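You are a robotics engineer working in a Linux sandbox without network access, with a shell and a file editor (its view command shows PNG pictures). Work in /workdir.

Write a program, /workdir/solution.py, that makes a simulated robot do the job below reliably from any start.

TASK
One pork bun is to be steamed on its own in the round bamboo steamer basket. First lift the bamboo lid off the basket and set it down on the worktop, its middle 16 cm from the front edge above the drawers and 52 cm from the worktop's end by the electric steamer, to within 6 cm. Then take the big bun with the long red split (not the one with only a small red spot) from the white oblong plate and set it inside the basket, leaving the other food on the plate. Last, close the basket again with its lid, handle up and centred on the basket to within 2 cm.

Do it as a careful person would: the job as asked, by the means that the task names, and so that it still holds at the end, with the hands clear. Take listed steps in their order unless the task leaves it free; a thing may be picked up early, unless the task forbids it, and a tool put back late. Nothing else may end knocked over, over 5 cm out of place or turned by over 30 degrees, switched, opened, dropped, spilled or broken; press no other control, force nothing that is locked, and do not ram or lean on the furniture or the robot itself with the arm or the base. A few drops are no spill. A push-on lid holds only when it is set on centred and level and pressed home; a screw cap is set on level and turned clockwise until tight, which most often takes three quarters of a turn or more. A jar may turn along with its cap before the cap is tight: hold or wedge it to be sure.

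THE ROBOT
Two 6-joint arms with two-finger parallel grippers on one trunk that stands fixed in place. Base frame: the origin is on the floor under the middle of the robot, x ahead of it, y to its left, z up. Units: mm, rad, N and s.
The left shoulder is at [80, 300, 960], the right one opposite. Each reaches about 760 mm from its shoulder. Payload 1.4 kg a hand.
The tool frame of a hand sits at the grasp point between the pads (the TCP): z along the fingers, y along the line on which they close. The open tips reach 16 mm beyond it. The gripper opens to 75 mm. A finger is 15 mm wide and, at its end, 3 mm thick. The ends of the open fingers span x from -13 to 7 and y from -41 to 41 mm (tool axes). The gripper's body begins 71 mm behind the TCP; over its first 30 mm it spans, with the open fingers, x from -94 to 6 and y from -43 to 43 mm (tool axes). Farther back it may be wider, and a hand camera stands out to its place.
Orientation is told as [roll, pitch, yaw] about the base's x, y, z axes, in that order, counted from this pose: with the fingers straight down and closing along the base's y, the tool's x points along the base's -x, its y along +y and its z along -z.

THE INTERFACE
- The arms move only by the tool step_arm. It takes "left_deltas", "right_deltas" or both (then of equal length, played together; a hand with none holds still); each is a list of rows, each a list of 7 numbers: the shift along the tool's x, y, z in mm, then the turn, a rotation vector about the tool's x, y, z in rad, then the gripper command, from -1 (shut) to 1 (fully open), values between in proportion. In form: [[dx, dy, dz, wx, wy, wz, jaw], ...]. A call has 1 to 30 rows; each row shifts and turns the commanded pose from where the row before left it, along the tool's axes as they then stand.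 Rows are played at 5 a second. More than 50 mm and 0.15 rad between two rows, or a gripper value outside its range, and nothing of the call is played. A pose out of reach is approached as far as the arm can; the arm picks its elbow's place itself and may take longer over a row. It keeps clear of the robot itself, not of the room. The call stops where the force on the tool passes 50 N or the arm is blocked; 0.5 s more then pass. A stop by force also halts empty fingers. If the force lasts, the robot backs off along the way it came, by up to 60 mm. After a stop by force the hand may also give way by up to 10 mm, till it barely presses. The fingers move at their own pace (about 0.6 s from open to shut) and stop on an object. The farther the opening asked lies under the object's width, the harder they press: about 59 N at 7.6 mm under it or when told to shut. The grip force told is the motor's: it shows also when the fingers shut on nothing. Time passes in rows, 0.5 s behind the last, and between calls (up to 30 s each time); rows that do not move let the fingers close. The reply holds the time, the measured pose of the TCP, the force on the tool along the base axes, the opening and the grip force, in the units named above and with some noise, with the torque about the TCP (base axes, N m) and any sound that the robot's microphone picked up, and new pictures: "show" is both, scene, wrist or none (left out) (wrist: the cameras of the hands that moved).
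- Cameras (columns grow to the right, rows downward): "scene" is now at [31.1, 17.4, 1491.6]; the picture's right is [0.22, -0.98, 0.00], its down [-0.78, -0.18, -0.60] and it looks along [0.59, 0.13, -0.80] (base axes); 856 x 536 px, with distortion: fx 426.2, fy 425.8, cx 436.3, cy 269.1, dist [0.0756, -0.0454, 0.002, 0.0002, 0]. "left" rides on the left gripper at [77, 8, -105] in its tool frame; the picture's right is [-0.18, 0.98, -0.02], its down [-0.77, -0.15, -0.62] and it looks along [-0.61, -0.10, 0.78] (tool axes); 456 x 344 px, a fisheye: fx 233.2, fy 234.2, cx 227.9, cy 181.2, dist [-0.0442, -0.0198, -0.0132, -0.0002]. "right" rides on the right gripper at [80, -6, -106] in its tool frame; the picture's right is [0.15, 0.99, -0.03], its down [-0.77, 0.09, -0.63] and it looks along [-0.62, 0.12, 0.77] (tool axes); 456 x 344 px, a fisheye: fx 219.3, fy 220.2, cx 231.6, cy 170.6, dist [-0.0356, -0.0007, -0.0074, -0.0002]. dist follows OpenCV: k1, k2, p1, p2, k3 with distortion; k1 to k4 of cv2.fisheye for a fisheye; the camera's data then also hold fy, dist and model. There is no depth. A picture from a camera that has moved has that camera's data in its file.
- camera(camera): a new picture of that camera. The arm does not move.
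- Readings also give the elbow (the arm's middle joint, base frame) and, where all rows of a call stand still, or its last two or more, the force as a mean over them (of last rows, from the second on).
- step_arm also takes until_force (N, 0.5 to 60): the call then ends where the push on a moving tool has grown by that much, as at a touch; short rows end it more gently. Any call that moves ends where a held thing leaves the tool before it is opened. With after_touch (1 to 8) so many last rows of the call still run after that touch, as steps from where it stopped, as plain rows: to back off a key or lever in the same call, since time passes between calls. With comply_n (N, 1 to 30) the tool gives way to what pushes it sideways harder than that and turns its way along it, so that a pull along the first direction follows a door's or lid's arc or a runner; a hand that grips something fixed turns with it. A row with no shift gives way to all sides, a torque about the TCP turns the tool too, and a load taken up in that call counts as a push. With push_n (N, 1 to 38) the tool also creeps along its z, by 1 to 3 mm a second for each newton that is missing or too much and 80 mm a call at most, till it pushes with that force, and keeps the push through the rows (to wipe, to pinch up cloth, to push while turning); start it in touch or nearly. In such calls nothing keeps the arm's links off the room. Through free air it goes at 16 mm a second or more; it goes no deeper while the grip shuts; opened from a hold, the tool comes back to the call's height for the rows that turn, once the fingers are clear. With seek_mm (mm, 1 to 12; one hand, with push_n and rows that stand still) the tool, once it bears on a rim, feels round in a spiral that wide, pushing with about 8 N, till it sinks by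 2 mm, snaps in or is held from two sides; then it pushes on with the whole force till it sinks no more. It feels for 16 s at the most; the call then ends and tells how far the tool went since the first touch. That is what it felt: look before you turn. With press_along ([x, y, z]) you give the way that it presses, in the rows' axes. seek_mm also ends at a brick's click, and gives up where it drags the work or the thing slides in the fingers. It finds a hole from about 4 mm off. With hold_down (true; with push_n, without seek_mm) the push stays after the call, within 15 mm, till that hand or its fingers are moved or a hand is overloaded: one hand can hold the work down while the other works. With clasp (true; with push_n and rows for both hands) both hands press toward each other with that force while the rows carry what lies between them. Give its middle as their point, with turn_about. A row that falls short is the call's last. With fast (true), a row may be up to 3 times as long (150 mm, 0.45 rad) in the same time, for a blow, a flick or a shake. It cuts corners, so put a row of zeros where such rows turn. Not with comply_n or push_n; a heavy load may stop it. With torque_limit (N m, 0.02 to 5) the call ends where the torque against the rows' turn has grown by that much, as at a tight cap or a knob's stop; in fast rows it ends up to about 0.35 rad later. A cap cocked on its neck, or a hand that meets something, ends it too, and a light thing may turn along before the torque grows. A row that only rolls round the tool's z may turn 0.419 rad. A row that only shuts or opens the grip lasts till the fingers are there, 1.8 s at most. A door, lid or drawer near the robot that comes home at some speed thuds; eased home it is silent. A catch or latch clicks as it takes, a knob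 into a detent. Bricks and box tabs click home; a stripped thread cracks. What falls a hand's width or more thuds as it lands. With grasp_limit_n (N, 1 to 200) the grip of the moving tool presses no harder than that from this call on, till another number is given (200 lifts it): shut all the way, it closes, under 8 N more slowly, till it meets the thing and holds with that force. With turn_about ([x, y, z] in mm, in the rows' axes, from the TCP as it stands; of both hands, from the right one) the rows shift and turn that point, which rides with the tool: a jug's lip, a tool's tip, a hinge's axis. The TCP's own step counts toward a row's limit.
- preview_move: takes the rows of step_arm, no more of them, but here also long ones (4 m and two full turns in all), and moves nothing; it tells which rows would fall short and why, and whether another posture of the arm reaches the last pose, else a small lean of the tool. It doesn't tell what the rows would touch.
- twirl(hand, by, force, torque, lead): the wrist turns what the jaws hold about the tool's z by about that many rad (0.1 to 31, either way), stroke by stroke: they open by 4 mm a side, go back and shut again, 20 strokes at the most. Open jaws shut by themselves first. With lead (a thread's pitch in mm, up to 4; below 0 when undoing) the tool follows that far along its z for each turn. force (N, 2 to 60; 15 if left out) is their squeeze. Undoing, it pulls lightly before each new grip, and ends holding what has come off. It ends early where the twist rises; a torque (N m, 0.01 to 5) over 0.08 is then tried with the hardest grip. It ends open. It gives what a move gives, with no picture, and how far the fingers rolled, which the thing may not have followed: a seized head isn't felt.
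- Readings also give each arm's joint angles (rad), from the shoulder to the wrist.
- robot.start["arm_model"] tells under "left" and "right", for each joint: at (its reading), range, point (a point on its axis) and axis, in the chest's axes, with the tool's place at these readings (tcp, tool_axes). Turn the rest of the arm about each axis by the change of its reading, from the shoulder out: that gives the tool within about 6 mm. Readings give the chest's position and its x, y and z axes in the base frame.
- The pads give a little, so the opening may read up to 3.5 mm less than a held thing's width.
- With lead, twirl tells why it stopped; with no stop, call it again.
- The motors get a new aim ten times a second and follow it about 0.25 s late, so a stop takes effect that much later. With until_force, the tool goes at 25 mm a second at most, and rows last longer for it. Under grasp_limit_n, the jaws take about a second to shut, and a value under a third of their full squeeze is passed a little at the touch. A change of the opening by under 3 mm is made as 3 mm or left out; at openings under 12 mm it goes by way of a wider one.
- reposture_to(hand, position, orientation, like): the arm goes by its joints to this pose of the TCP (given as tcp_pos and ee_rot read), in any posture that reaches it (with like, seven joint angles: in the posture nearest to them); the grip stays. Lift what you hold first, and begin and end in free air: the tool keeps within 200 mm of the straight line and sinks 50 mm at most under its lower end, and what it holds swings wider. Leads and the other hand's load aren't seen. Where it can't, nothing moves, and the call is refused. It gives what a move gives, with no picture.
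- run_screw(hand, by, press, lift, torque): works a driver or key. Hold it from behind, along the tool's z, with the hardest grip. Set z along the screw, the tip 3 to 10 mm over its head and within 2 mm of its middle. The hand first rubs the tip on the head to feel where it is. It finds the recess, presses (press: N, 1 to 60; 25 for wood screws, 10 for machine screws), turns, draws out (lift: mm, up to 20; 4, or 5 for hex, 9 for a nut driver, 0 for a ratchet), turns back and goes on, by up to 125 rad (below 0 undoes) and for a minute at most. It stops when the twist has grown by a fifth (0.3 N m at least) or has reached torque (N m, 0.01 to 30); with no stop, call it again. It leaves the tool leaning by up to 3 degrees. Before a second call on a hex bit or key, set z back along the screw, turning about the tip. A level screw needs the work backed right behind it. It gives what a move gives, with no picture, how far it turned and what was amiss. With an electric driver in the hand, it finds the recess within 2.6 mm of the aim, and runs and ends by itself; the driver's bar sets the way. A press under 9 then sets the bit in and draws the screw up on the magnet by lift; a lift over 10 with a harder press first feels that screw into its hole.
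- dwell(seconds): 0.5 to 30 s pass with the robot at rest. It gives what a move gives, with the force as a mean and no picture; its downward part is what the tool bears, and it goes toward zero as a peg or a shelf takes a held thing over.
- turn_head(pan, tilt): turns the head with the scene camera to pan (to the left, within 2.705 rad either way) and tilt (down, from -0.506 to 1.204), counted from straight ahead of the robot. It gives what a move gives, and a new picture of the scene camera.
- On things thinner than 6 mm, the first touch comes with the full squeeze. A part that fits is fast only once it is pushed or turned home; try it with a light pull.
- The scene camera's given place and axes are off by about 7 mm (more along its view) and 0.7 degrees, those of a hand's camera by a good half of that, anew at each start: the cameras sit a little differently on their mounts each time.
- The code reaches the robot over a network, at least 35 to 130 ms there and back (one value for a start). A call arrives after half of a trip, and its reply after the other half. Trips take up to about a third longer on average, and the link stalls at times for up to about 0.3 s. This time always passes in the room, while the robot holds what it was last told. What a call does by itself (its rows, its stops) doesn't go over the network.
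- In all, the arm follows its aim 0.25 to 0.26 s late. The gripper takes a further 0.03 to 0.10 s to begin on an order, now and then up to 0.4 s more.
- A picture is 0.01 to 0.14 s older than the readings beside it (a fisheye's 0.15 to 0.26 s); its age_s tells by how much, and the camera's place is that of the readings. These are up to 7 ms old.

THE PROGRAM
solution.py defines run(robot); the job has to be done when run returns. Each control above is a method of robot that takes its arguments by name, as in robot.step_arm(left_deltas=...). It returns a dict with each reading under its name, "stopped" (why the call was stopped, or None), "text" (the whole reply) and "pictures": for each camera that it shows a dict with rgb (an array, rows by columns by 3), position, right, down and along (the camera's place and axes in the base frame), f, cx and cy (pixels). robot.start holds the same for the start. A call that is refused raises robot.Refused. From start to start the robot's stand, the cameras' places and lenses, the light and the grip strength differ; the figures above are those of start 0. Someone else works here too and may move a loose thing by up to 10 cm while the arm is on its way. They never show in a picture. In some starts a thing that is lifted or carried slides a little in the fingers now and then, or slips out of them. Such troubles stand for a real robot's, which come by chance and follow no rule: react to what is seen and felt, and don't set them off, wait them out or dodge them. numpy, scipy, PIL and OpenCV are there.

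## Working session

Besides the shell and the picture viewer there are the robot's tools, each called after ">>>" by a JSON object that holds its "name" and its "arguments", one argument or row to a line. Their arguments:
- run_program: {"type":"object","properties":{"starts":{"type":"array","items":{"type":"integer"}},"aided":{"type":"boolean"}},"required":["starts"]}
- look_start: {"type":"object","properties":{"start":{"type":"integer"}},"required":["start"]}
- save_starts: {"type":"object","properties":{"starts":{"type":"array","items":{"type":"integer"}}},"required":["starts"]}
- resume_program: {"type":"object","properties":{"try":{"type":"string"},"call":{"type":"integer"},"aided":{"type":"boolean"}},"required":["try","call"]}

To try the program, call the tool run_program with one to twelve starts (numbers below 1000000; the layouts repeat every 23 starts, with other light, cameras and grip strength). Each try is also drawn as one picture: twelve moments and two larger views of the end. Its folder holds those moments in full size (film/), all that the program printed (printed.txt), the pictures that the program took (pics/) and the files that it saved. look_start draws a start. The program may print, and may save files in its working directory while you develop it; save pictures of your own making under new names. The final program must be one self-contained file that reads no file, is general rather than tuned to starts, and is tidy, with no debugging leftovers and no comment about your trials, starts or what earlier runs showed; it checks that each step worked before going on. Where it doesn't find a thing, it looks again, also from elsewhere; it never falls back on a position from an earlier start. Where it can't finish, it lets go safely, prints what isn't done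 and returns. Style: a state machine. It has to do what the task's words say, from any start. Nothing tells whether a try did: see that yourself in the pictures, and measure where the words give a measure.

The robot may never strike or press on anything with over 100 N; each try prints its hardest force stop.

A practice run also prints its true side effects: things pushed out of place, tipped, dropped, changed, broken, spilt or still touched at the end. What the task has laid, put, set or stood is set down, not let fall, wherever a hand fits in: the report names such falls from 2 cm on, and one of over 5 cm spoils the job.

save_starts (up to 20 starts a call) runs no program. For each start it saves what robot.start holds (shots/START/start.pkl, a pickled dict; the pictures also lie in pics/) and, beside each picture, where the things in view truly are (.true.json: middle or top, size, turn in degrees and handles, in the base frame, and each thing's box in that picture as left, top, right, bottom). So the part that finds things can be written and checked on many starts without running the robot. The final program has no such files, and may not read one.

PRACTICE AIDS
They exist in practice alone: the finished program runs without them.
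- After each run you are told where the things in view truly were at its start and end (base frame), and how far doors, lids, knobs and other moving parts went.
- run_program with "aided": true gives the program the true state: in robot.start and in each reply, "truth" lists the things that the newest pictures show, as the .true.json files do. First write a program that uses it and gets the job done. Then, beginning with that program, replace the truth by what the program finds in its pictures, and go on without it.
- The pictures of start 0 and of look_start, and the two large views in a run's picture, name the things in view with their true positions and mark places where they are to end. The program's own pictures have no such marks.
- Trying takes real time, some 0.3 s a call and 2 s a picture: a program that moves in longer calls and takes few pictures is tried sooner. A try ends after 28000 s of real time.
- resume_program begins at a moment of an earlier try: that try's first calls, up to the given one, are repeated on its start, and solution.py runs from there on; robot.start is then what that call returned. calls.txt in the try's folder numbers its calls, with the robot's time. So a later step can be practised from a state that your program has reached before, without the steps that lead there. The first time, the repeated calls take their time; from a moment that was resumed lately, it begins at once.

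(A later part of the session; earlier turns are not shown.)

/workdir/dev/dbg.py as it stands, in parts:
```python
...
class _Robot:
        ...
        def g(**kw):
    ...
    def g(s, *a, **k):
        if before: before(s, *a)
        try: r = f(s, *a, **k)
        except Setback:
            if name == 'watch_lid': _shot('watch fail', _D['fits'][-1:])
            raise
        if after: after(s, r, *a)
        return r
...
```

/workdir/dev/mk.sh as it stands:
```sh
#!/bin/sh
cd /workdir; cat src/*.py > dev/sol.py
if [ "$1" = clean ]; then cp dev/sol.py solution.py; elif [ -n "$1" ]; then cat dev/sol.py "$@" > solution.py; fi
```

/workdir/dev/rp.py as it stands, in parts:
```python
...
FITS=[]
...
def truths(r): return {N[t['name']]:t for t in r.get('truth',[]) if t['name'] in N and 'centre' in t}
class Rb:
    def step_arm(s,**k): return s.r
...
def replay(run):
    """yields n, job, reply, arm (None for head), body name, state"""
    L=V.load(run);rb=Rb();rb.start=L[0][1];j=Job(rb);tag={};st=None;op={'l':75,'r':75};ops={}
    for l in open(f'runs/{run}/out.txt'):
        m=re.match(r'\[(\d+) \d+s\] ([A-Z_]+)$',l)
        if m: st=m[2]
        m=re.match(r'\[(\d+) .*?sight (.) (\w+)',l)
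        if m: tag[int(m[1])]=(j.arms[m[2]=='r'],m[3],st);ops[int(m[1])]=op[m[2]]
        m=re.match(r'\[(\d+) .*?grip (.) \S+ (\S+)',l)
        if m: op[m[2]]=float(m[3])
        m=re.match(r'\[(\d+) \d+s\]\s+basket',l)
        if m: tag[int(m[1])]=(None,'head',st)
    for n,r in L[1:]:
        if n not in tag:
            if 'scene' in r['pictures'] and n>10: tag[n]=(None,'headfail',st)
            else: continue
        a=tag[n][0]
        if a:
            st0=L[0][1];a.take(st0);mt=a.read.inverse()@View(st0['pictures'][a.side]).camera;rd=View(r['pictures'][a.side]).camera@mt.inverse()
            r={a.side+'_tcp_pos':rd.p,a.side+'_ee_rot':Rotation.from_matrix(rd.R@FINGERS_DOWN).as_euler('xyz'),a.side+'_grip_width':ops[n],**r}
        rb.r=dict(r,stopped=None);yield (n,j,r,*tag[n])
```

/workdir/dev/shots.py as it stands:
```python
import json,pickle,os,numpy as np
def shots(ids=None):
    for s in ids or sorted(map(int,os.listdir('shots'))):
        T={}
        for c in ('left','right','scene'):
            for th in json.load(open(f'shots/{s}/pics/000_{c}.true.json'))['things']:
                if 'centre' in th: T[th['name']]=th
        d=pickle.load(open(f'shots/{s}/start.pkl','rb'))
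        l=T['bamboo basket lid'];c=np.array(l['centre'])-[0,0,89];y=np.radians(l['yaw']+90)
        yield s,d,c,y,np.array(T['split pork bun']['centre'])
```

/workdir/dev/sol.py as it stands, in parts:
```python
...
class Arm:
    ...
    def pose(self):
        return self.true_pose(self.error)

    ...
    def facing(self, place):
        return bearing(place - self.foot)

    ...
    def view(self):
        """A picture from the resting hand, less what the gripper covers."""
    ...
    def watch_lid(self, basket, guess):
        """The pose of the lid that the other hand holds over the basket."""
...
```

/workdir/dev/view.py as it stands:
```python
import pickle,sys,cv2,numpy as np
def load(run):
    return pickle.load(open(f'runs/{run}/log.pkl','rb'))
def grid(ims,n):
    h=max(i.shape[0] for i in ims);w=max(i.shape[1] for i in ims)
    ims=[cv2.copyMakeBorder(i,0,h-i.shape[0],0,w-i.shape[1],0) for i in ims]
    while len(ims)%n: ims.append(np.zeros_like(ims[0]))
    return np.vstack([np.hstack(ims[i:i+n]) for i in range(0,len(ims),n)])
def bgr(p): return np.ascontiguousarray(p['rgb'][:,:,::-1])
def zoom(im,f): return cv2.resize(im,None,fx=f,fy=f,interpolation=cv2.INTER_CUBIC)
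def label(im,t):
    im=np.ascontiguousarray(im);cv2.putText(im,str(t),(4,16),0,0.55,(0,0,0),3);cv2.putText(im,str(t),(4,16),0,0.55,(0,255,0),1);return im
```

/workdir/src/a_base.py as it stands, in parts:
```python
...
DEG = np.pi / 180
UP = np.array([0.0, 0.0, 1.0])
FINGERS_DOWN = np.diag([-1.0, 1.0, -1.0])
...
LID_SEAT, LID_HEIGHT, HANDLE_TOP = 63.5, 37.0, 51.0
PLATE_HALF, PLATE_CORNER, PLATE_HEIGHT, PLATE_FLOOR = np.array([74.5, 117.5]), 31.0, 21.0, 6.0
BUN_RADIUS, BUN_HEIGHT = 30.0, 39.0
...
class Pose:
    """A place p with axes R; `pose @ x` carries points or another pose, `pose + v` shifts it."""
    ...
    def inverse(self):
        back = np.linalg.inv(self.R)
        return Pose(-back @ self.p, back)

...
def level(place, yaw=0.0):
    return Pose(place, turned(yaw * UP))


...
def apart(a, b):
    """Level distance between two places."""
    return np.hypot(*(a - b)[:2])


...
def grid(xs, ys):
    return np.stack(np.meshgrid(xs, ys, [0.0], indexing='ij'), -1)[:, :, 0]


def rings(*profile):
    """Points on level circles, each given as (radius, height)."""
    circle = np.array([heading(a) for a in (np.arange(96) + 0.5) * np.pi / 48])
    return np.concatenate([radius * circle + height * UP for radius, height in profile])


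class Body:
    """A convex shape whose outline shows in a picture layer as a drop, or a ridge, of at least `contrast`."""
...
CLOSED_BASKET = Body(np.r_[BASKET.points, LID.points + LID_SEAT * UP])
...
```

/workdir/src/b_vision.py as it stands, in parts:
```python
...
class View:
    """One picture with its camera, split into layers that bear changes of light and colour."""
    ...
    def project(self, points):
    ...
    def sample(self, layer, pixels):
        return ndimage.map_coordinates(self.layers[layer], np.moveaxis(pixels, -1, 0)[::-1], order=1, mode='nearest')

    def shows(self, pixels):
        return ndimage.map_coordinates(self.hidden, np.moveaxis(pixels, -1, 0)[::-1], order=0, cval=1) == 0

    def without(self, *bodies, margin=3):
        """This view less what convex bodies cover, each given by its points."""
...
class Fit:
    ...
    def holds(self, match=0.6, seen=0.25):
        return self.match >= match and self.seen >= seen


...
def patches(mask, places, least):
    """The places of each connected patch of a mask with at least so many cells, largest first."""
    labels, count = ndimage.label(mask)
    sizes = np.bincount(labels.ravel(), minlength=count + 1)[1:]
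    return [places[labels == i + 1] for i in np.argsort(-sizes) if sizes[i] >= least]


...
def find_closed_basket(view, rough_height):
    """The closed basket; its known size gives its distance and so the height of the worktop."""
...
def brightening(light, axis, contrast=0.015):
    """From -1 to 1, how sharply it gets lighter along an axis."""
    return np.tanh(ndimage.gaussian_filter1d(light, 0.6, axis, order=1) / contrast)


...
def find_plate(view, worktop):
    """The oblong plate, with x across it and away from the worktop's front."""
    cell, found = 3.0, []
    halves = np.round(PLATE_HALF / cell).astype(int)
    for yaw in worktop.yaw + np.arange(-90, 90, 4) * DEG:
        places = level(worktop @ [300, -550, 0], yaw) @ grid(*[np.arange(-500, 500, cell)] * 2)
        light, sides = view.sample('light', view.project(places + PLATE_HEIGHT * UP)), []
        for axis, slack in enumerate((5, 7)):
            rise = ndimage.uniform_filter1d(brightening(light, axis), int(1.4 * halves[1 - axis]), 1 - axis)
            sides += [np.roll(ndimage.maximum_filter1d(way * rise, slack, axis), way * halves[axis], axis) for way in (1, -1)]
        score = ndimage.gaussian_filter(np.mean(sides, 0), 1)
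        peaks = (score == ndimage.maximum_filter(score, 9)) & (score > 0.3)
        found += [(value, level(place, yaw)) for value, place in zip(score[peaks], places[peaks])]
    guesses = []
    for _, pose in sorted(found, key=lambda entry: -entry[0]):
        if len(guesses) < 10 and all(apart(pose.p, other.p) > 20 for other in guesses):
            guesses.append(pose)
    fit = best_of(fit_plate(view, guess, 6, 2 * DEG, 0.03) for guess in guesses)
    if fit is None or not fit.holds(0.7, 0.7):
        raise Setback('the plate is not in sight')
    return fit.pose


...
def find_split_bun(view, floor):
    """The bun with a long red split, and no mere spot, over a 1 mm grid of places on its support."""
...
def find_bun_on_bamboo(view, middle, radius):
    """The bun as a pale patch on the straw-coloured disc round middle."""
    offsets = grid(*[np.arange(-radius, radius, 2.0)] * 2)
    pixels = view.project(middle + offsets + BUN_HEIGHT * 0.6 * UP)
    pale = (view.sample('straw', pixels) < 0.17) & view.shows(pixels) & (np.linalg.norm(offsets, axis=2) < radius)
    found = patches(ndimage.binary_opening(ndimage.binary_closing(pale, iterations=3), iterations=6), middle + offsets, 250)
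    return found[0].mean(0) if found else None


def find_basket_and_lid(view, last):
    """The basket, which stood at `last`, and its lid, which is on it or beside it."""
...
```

View /workdir/tmp/b.png

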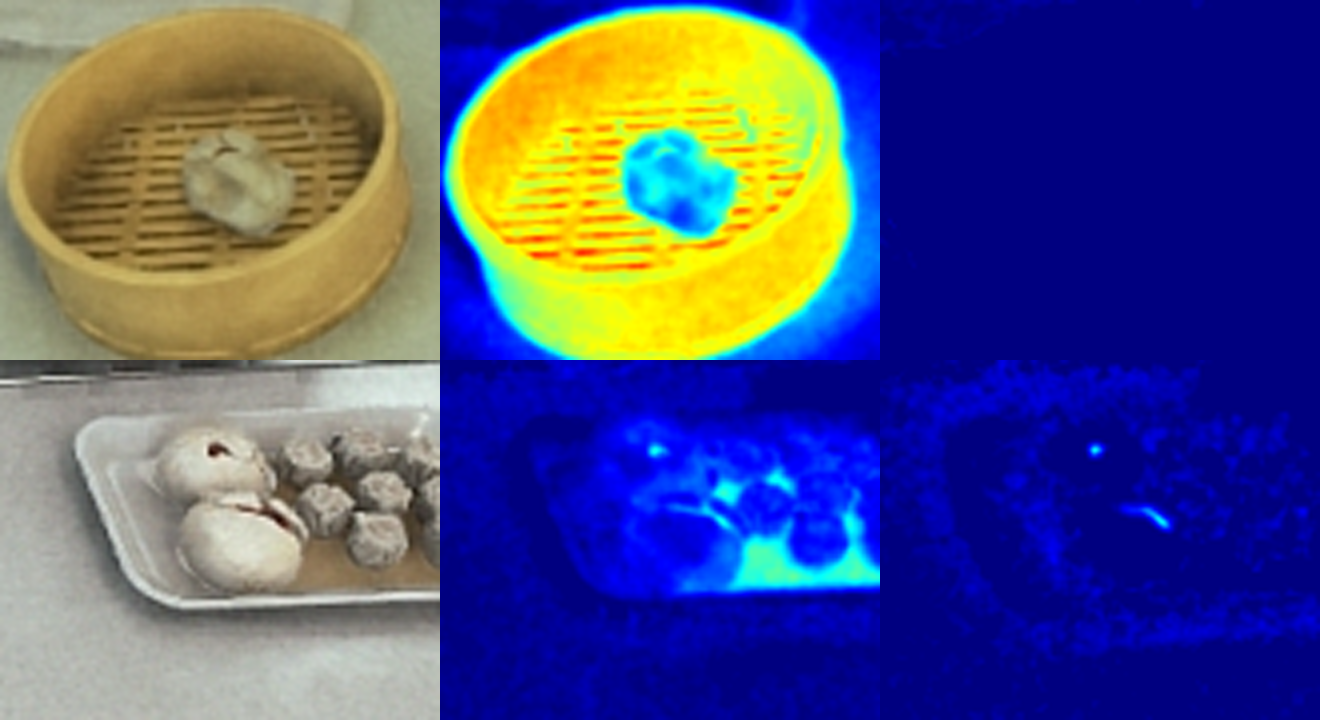

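View /workdir/tmp/a.png

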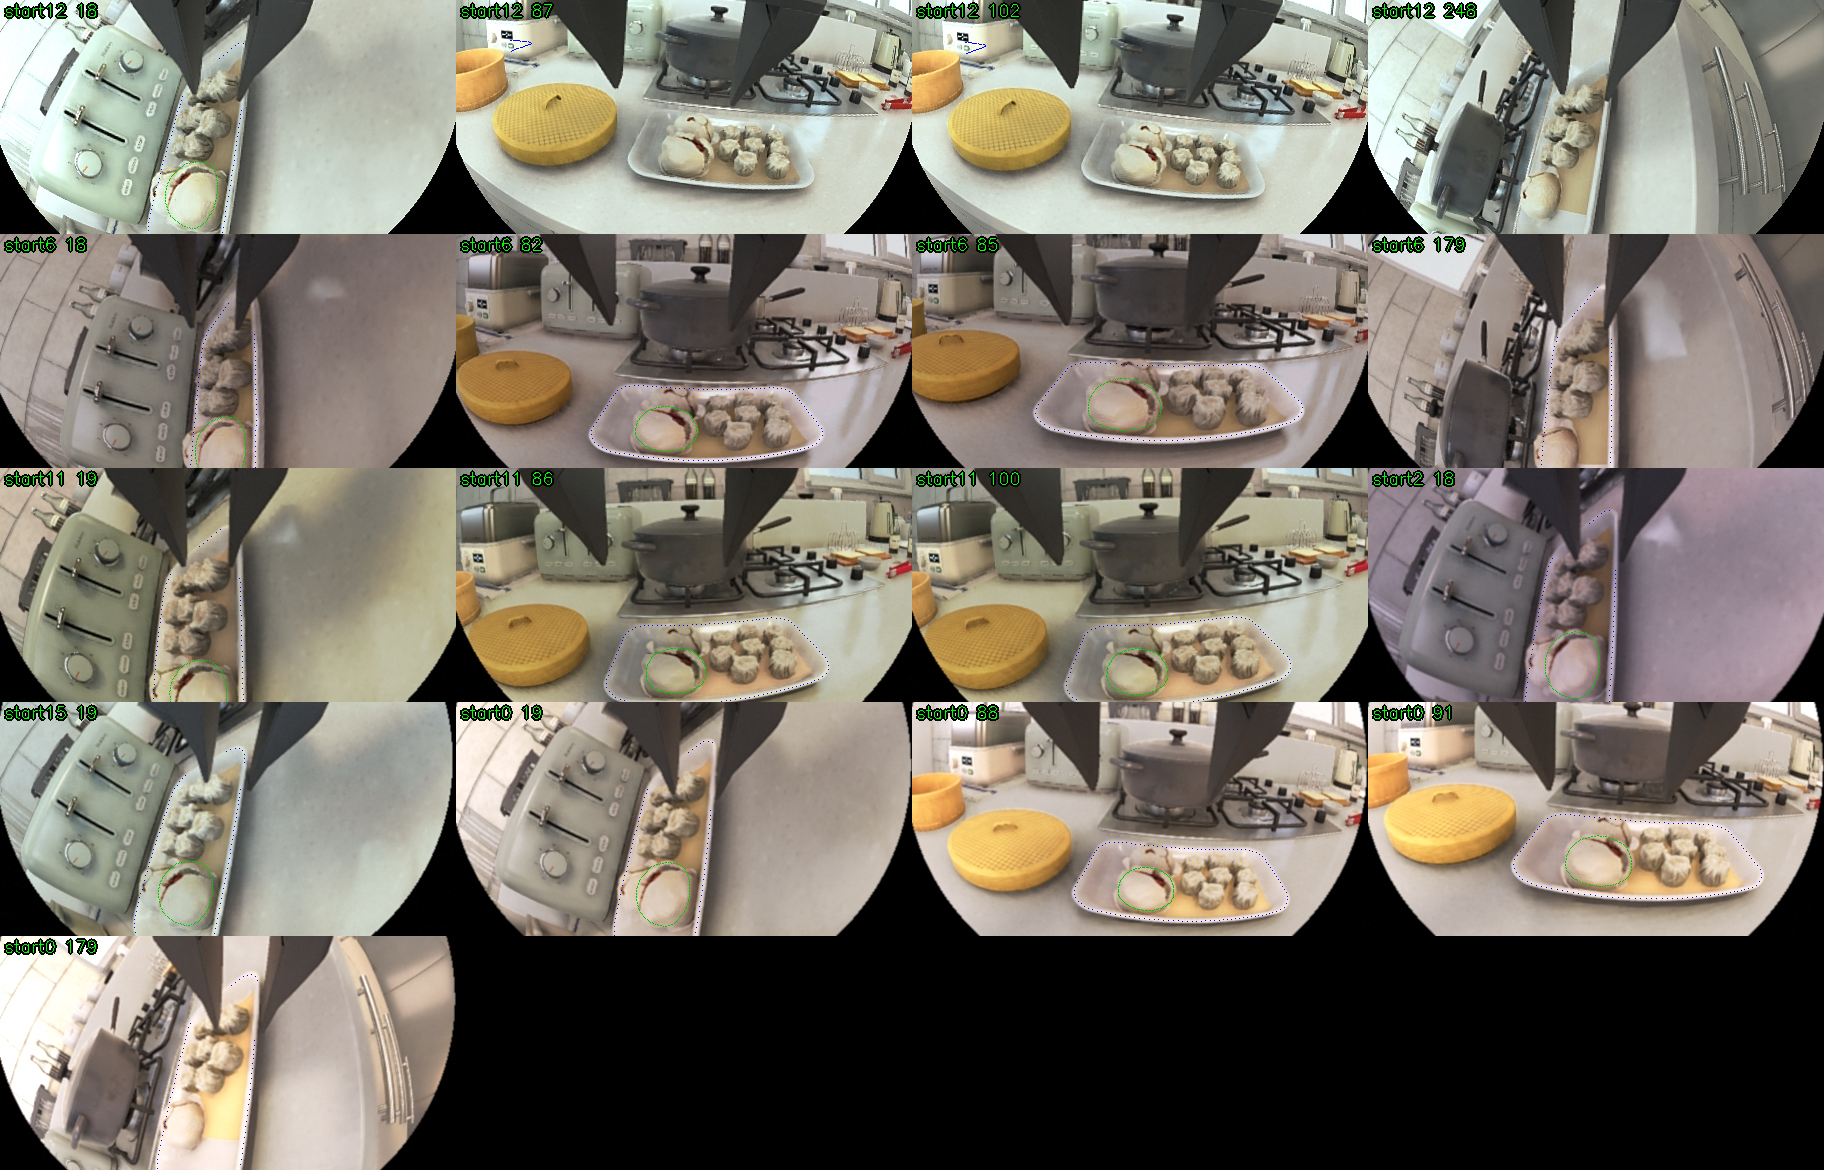

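```bash
cd /workdir && cat > dev/bunpics.py <<'E'
import sys;sys.path.insert(0,'dev')
from rp import *
ims=[]
for run in sys.argv[1:]:
    row=[]
    for n,r in V.load(run)[1:]:
        T=truths(r)
        if 'B' in T and 'K' in T and apart(np.array(T['B']['centre']),np.array(T['K']['centre']))<80:
            cam,p=list(r['pictures'].items())[0];v=View(p);c=v.project(np.array(T['B']['centre'])).astype(int);h=24 if cam=='scene' else 40
            im=cv2.resize(cv2.getRectSubPix(V.bgr(p),(2*h,2*h),(float(c[0]),float(c[1]))),(240,240),interpolation=2)
            row.append(V.label(im if cam=='scene' else im[::-1,::-1],f'{run[4:]} {n}'));last=T['B']
    ims+=row[:2]+row[5:][-1:];print(last)
cv2.imwrite('tmp/b.png',V.grid(ims,6))
E
python3 dev/bunpics.py 017_start{11,12,6} 016_start0
```

```text
{'name': 'split pork bun', 'centre': [552.0, 188.0, 942.0], 'corners': [[580.0, 191.0, 935.0], [563.0, 217.0, 938.0], [525.0, 183.0, 936.0], [552.0, 160.0, 933.0]], 'top_z': 962.0}
{'name': 'split pork bun', 'centre': [639.0, -38.0, 936.0], 'corners': [[665.0, -46.0, 927.0], [652.0, -12.0, 935.0], [611.0, -31.0, 924.0], [623.0, -61.0, 935.0]], 'top_z': 955.0}
{'name': 'split pork bun', 'centre': [559.0, 157.0, 939.0], 'corners': [[586.0, 163.0, 929.0], [571.0, 184.0, 942.0], [531.0, 152.0, 927.0], [549.0, 130.0, 929.0]], 'top_z': 961.0}
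{'name': 'split pork bun', 'centre': [546.0, 130.0, 935.0], 'corners': [[574.0, 137.0, 925.0], [555.0, 158.0, 938.0], [518.0, 128.0, 931.0], [537.0, 103.0, 926.0]], 'top_z': 956.0}
```

View /workdir/tmp/b.png

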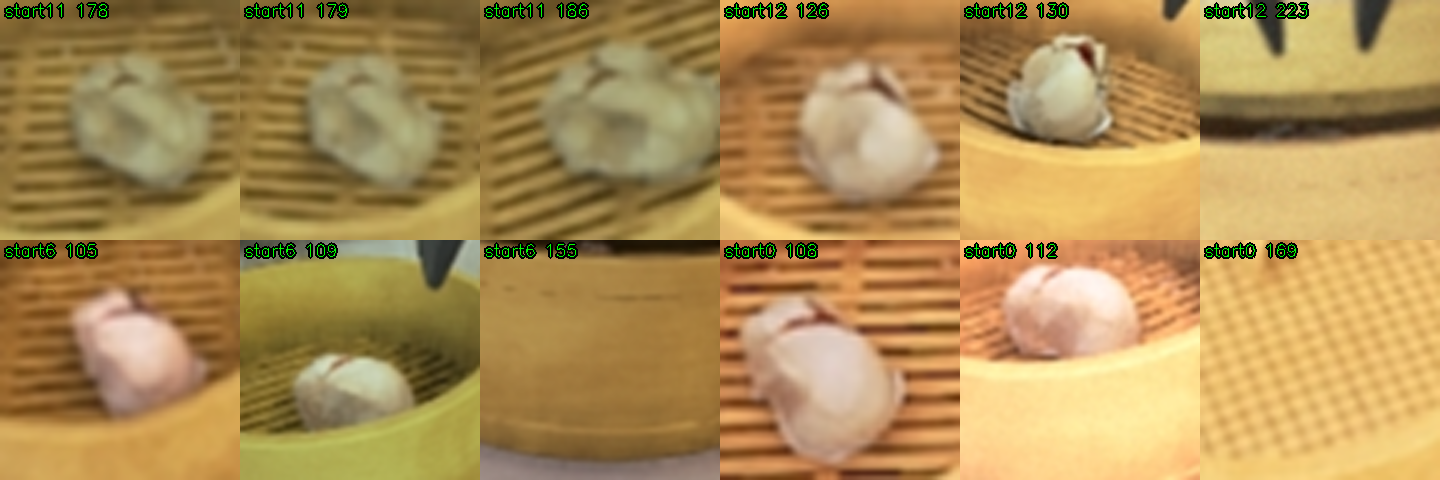

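```bash
cd /workdir && sed -n 92,99p runs/016_start0/calls.txt; cat > dev/x1.py <<'E'
def run(robot):
    import pickle
    np.set_printoptions(precision=1, suppress=True, linewidth=220)
    st=dict(robot.start);print([k for k in st if k not in('text',)][-8:], list(st.get('pictures',{})))
    def step(rows,**k): return robot.step_arm(right_deltas=rows,**k)
    def bun(r): return [(t['centre'],t.get('top_z')) for t in r.get('truth',[]) if t['name']=='split pork bun']
    R=Rotation.from_euler('xyz', st['right_ee_rot']).as_matrix() @ FINGERS_DOWN
    up=list(map(float,R.T@UP*8));dn=[-x for x in up]
    r=step([[0]*6+[0.92]]*2,show='wrist');print(bun(r))
    for w,f in ((54,2),(50,2),(46,2),(42,2),(30,2)):
        j=2*w/75-1
        r=step([[0]*6+[j]]*3,grasp_limit_n=f);a=r['right_grip_width'],r['right_gripper_force'];z=r['right_tcp_pos'][2]
        r=step([up+[0,0,0,j]]*4+[[0]*6+[j]]*10,show='wrist');print(w,f,a,r['right_grip_width'],r['right_gripper_force'],round(r['right_tcp_pos'][2]-z),bun(r),r['stopped'])
        step([dn+[0,0,0,j]]*4)
        r=step([[0]*6+[0.92]]*12,show='wrist');print('   ',bun(r))
E
dev/mk.sh dev/x1.py
```

```text
92 146.9 s step_arm
93 148.9 s step_arm
94 149.7 s step_arm
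95 150.5 s step_arm
96 152.5 s step_arm
97 155.8 s step_arm
98 157.2 s step_arm
99 163.8 s step_arm
```

>>> {"name": "resume_program", "arguments": {
  "try": "016_start0",
  "call": 96,
  "aided": true
}}

```text
start 0: the program ran to its end; ended at 208 s after 21 calls; force stops 0; side effects: dumpling plate was pushed out of place; picture: runs/018_start0/film.png
truly, at the start (base frame, mm): bamboo basket lid middle [542.0, 127.0, 991.0], turned -90.0 degrees; front worktop strip top [514.0, -453.0, 902.0], turned -90.0 degrees; split pork bun middle [720.0, -17.0, 925.0]; bamboo steamer middle [542.0, 127.0, 938.0], turned -90.0 degrees; top middle unit pan drawer middle [624.0, -455.0, 772.0], slid to 0.0 (shut 0.0, open 475.0); top left unit drawer middle [630.0, 95.0, 772.0], slid to 0.0 (shut 0.0, open 475.0); steamer timer knob middle [724.0, 250.0, 975.0], turned to 0.0 degrees (shut 0.0, open 270.0); keep-warm button middle [731.0, 197.0, 957.0], slid to -0.0 (shut 0.0, open 2.0); shumai dumpling middle [720.0, -131.0, 920.0]
truly, at the end (base frame, mm): bamboo basket lid middle [537.0, -148.0, 928.0], turned -44.0 degrees; front worktop strip top [514.0, -453.0, 902.0], turned -90.0 degrees; split pork bun middle [497.0, -354.0, 927.0]; bamboo steamer top [543.0, 127.0, 918.0], turned -89.0 degrees; bamboo steamer middle [543.0, 127.0, 938.0], turned -89.0 degrees; shumai dumpling middle [522.0, -407.0, 920.0]; round pork bun middle [558.0, -357.0, 924.0]; oblong dumpling plate middle [531.0, -403.0, 914.0], turned -90.0 degrees; shumai dumpling middle [497.0, -428.0, 920.0]; baking paper middle [527.0, -426.0, 909.0], its own corners [[475.0, -347.0, 911.0], [474.0, -502.0, 915.0], [579.0, -504.0, 911.0], [581.0, -348.0, 909.0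]], 100% lying open; shumai dumpling middle [561.0, -413.0, 918.0]; shumai dumpling middle [528.0, -441.0, 921.0]; shumai dumpling middle [496.0, -468.0, 920.0]; shumai dumpling middle [524.0, -478.0, 919.0]; shumai dumpling middle [556.0, -478.0, 920.0]; top middle unit pan drawer middle [624.0, -455.0, 772.0], slid to 0.0 (shut 0.0, open 475.0)
truly, parts that move: top middle unit pan drawer slides from 0 (shut) to 475 (open) mm: 0 at the start, 0 to 0 on the way, 0 at the end; top left unit drawer slides from 0 (shut) to 475 (open) mm: 0 at the start, 0 to 0 on the way, 0 at the end; steamer timer knob turns from 0 (shut) to 270 (open) degrees: 0 at the start, 0 to 0 on the way, 0 at the end; keep-warm button slides from 0 (shut) to 2 (open) mm: -0 at the start, -0 to -0 on the way, -0 at the end; start button slides from 0 (shut) to 2 (open) mm: -0 at the start, -0 to -0 on the way, -0 at the end; left browning dial turns from 0 (shut) to 240 (open) degrees: 48 at the start, 48 to 48 on the way, 48 at the end; left stop button slides from 0 (shut) to 2 (open) mm: -0 at the start, -0 to -0 on the way, -0 at the end; right stop button slides from 0 (shut) to 2 (open) mm: -0 at the start, -0 to -0 on the way, -0 at the end
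['right_elbow', "right joints allow a turn about the tool's z of", 'chest position', 'chest axes', 'head pan, tilt', 'truth', 'pictures', 'arm_model'] []
[([500.0, -354.0, 925.0], 946.0)]
54 2 (54.4, 0.6) 54.4 0.1 17 [([496.0, -353.0, 940.0], 960.0)] None
    [([500.0, -354.0, 926.0], 946.0)]
50 2 (48.9, 1.0) 48.7 0.9 22 [([498.0, -354.0, 946.0], 966.0)] None
    [([499.0, -354.0, 926.0], 946.0)]
46 2 (44.7, 1.1) 44.5 0.9 22 [([496.0, -354.0, 946.0], 967.0)] None
    [([499.0, -354.0, 926.0], 946.0)]
42 2 (44.3, 1.6) 40.7 1.0 20 [([495.0, -354.0, 945.0], 965.0)] stopped in row 6 (right hand): the held thing left the tool; the commanded pose is now the measured one
    [([497.0, -354.0, 927.0], 947.0)]
30 2 (45.4, 1.3) 41.6 1.6 18 [([494.0, -353.0, 943.0], 964.0)] None
    [([497.0, -354.0, 927.0], 947.0)]
```

```bash
cd /workdir && python3 - <<'E'
s=open('src/b_vision.py').read()
s=s.replace('''        for axis, slack in enumerate((5, 7)):
            rise = ndimage.uniform_filter1d(brightening(light, axis), int(1.4 * halves[1 - axis]), 1 - axis)
            sides += [np.roll(ndimage.maximum_filter1d(way * rise, slack, axis), way * halves[axis], axis) for way in (1, -1)]
''','''        for axis, slack in enumerate((3, 5)):
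            ridge = np.tanh(-ndimage.gaussian_filter1d(light, 1.0, axis, order=2) / 0.01)
            line = ndimage.maximum_filter1d(ndimage.uniform_filter1d(ridge, int(1.4 * halves[1 - axis]), 1 - axis), slack, axis)
            sides += [np.roll(line, way * halves[axis], axis) for way in (1, -1)]
''').replace("if fit is None or not fit.holds(0.7, 0.7):","if fit is None or not fit.holds(0.8, 0.7):")
s=s.replace('''    pale = (view.sample('straw', pixels) < 0.17) & view.shows(pixels) & (np.linalg.norm(offsets, axis=2) < radius)
    found = patches(ndimage.binary_opening(ndimage.binary_closing(pale, iterations=3), iterations=6), middle + offsets, 250)
''','''    straw = ndimage.gaussian_filter(view.sample('straw', pixels), 2)
    within = view.shows(pixels) & (np.linalg.norm(offsets, axis=2) < radius)
    pale = within & (straw < 0.7 * np.median(straw))
    found = patches(ndimage.binary_opening(pale, iterations=6), middle + offsets, 250)
''')
open('src/b_vision.py','w').write(s)
s=open('src/a_base.py').read()
s=s.replace("np.array([74.5, 117.5])","np.array([73.0, 116.5])")
open('src/a_base.py','w').write(s)
E
dev/mk.sh; cat > dev/t_plate.py <<'E'
import sys,glob;sys.path.insert(0,'dev')
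from rp import *
from shots import *
def one(tag,v,c,y,b,hide=()):
    w=level(c,y)@Pose([-165,250,0])
    try:
        v=v.without(*hide);p=find_plate(v,w);f=sorted(FITS[-10:],key=lambda f:-f.score);o=[g for g in f if apart(g.pose.p,f[0].pose.p)>25][:1]
        bn=find_split_bun(v,p@grid(*[np.arange(-h,h) for h in PLATE_HALF-12])+PLATE_FLOOR*UP)
        return np.r_[f[0].match*100,f[0].score,o[0].score if o else 0,np.linalg.norm(p.R,axis=0)[:2]*PLATE_HALF,(bn-b)[:2] if bn is not None else (99,99)]
    except Setback as e: print(tag,e,max(f.match for f in FITS[-10:]))
R=[]
if sys.argv[1]=='shots':
  for s,d,c,y,b in shots():
    v=View(d['pictures']['scene']);k=find_closed_basket(v,960);r=one(s,v,k.p,y,b+k.p-c,[k@CLOSED_BASKET.points])
    if r is not None:
        R.append(r)
        if r[0]<88 or abs(r[-2:]).max()>9 or r[1]-r[2]<15:print(s,r)
  R=np.array(R);print(np.median(R,0),R.std(0))
else:
  for run in sys.argv[1:]:
    k=None
    for n,r in V.load(run)[1:]:
        T=truths(r)
        if 'scene' in r['pictures'] and 'B' in T and 7<n<60:
            v=View(r['pictures']['scene']);k=find_closed_basket(v,960);c=np.array(T['K']['centre'])-[0,0,35.5]
            print(run,n,one(run,v,k.p,(T['K']['yaw']+90)*DEG,T['B']['centre']+k.p-c,[k@CLOSED_BASKET.points]))
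E
export OMP_NUM_THREADS=1; (python3 dev/t_plate.py shots > tmp/o1.txt 2>&1 &) ; python3 dev/t_plate.py 017_start{12,6,11,2,15} 016_start0
cat > dev/t_watch.py <<'E'
import sys;sys.path.insert(0,'dev')
from rp import *
D=[]
for run in sys.argv[1:]:
    W={int(l.split()[0][1:]) for l in open(f'runs/{run}/out.txt') if ' watch ' in l}
    for n,j,r,a,name,st in replay(run):
        if a is None:
            v=View(r['pictures']['scene'])
            if not j.basket:j.basket=find_closed_basket(v,960)
            j.basket,j.lid=find_basket_and_lid(v,j.basket)
        elif n in W:
            T=truths(r);D.append((run,n,a,dict(a.robot.r),j.basket,np.array(T['D']['centre'])-T['K']['centre']+[0,0,10]))
for rb,rl in ((99,99),(98.3,99.7),(98,100)):
    sol.BASKET=Body(rings((rb,0),(rb,71)));sol.LID=Body(rings((88,0),(rl,8),(rl,31),(rl-3,33),(10,37)));print(rb,rl);E=[]
    for run,n,a,r,k,off in D:
        a.robot.r=r
        for i in range(2):l=a.watch_lid(k,k+off)
        e=level([0,0,0],a.facing(k.p)).inverse()@(l.p-k.p-off);E.append(np.r_[e,FITS[-2].score,FITS[-1].score])
    print(np.array(E)[:,0],np.mean(E,0),np.std(E,0))
E
python3 dev/t_watch.py 017_start{12,6}; sleep 60; cat tmp/o1.txt
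```

```text
017_start12 8 [ 88.5  88.7  79.4  72.  112.4   1.4  -2.9]
017_start12 43 [ 85.8  98.8  79.7  72.6 115.2   4.5  -5.3]
017_start6 8 [ 95.6 104.4  71.9  69.7 115.8   2.9  -2.2]
017_start6 40 [ 99.2 110.7  71.3  69.9 117.7   4.4  -2.1]
017_start11 8 [100.  116.5  82.1  74.8 112.5   5.2  -2.1]
017_start11 41 [100.  112.2  68.   74.2 114.3   2.3  -3. ]
017_start2 8 [ 94.7 103.9  73.9  71.7 115.5  -0.6  -4.6]
017_start2 42 [ 86.7  93.2  77.3  73.6 120.   -1.9  -2.5]
017_start2 43 [ 90.   92.5  72.6  73.8 120.2  -1.9  -2.5]
017_start2 44 [ 89.2  91.1  76.4  73.8 120.2  -2.   -1.8]
017_start2 45 [ 90.8  98.6  73.1  73.3 120.   -2.2  -2.5]
017_start2 46 [ 85.8  96.   70.8  73.3 119.9  -2.   -2.1]
017_start2 47 [ 80.   82.7  78.3  74.  120.1  -3.3  -0.7]
017_start2 48 [ 82.5  85.5  74.7  73.9 119.9  -2.7  -1.3]
017_start2 49 [ 90.8  98.4  73.6  72.9 120.1  -3.   -2.4]
017_start2 50 [ 86.7  97.6  69.3  72.9 120.1  -2.8  -2.4]
017_start15 8 [100.  116.   69.4  71.5 115.4  -1.4  -0.3]
017_start15 38 [ 80.   91.4  62.   71.3 116.2   3.6   2.8]
016_start0 8 [ 99.2 112.7  68.   71.  120.2   1.3   0.4]
016_start0 42 [100.  111.4  60.7  71.  122.    5.8  -0. ]
99 99
[-4.1 -6.1 -4.4 -5.2 -4.2 -3.7 -5.2 -5.1 -3.6 -3.6 -4. ] [-4.5 -0.9  0.8 71.9 38.4] [ 0.8  0.9  0.9 11.   6.5]
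98.3 99.7
[-1.4 -3.3 -2.5 -2.1 -0.8 -0.6 -1.9 -1.6  0.1 -0.2 -0.6] [-1.4 -0.9  0.6 72.6 38.2] [ 1.   0.9  0.9 12.2  6.5]
98 100
[ 0.1 -1.8 -1.  -0.8  0.6 -0.6 -0.1 -0.2  1.4  1.6  1. ] [ 0.  -0.8  0.2 72.8 38.5] [ 1.   0.9  1.  12.6  6. ]
12 [ 88.5  87.8  78.   72.  112.7   2.2  -2.2]
[ 98.3 110.5  69.2  71.8 116.3   1.   -1.9] [2.2 5.2 5.5 1.4 2.8 2.6 2.1]
```

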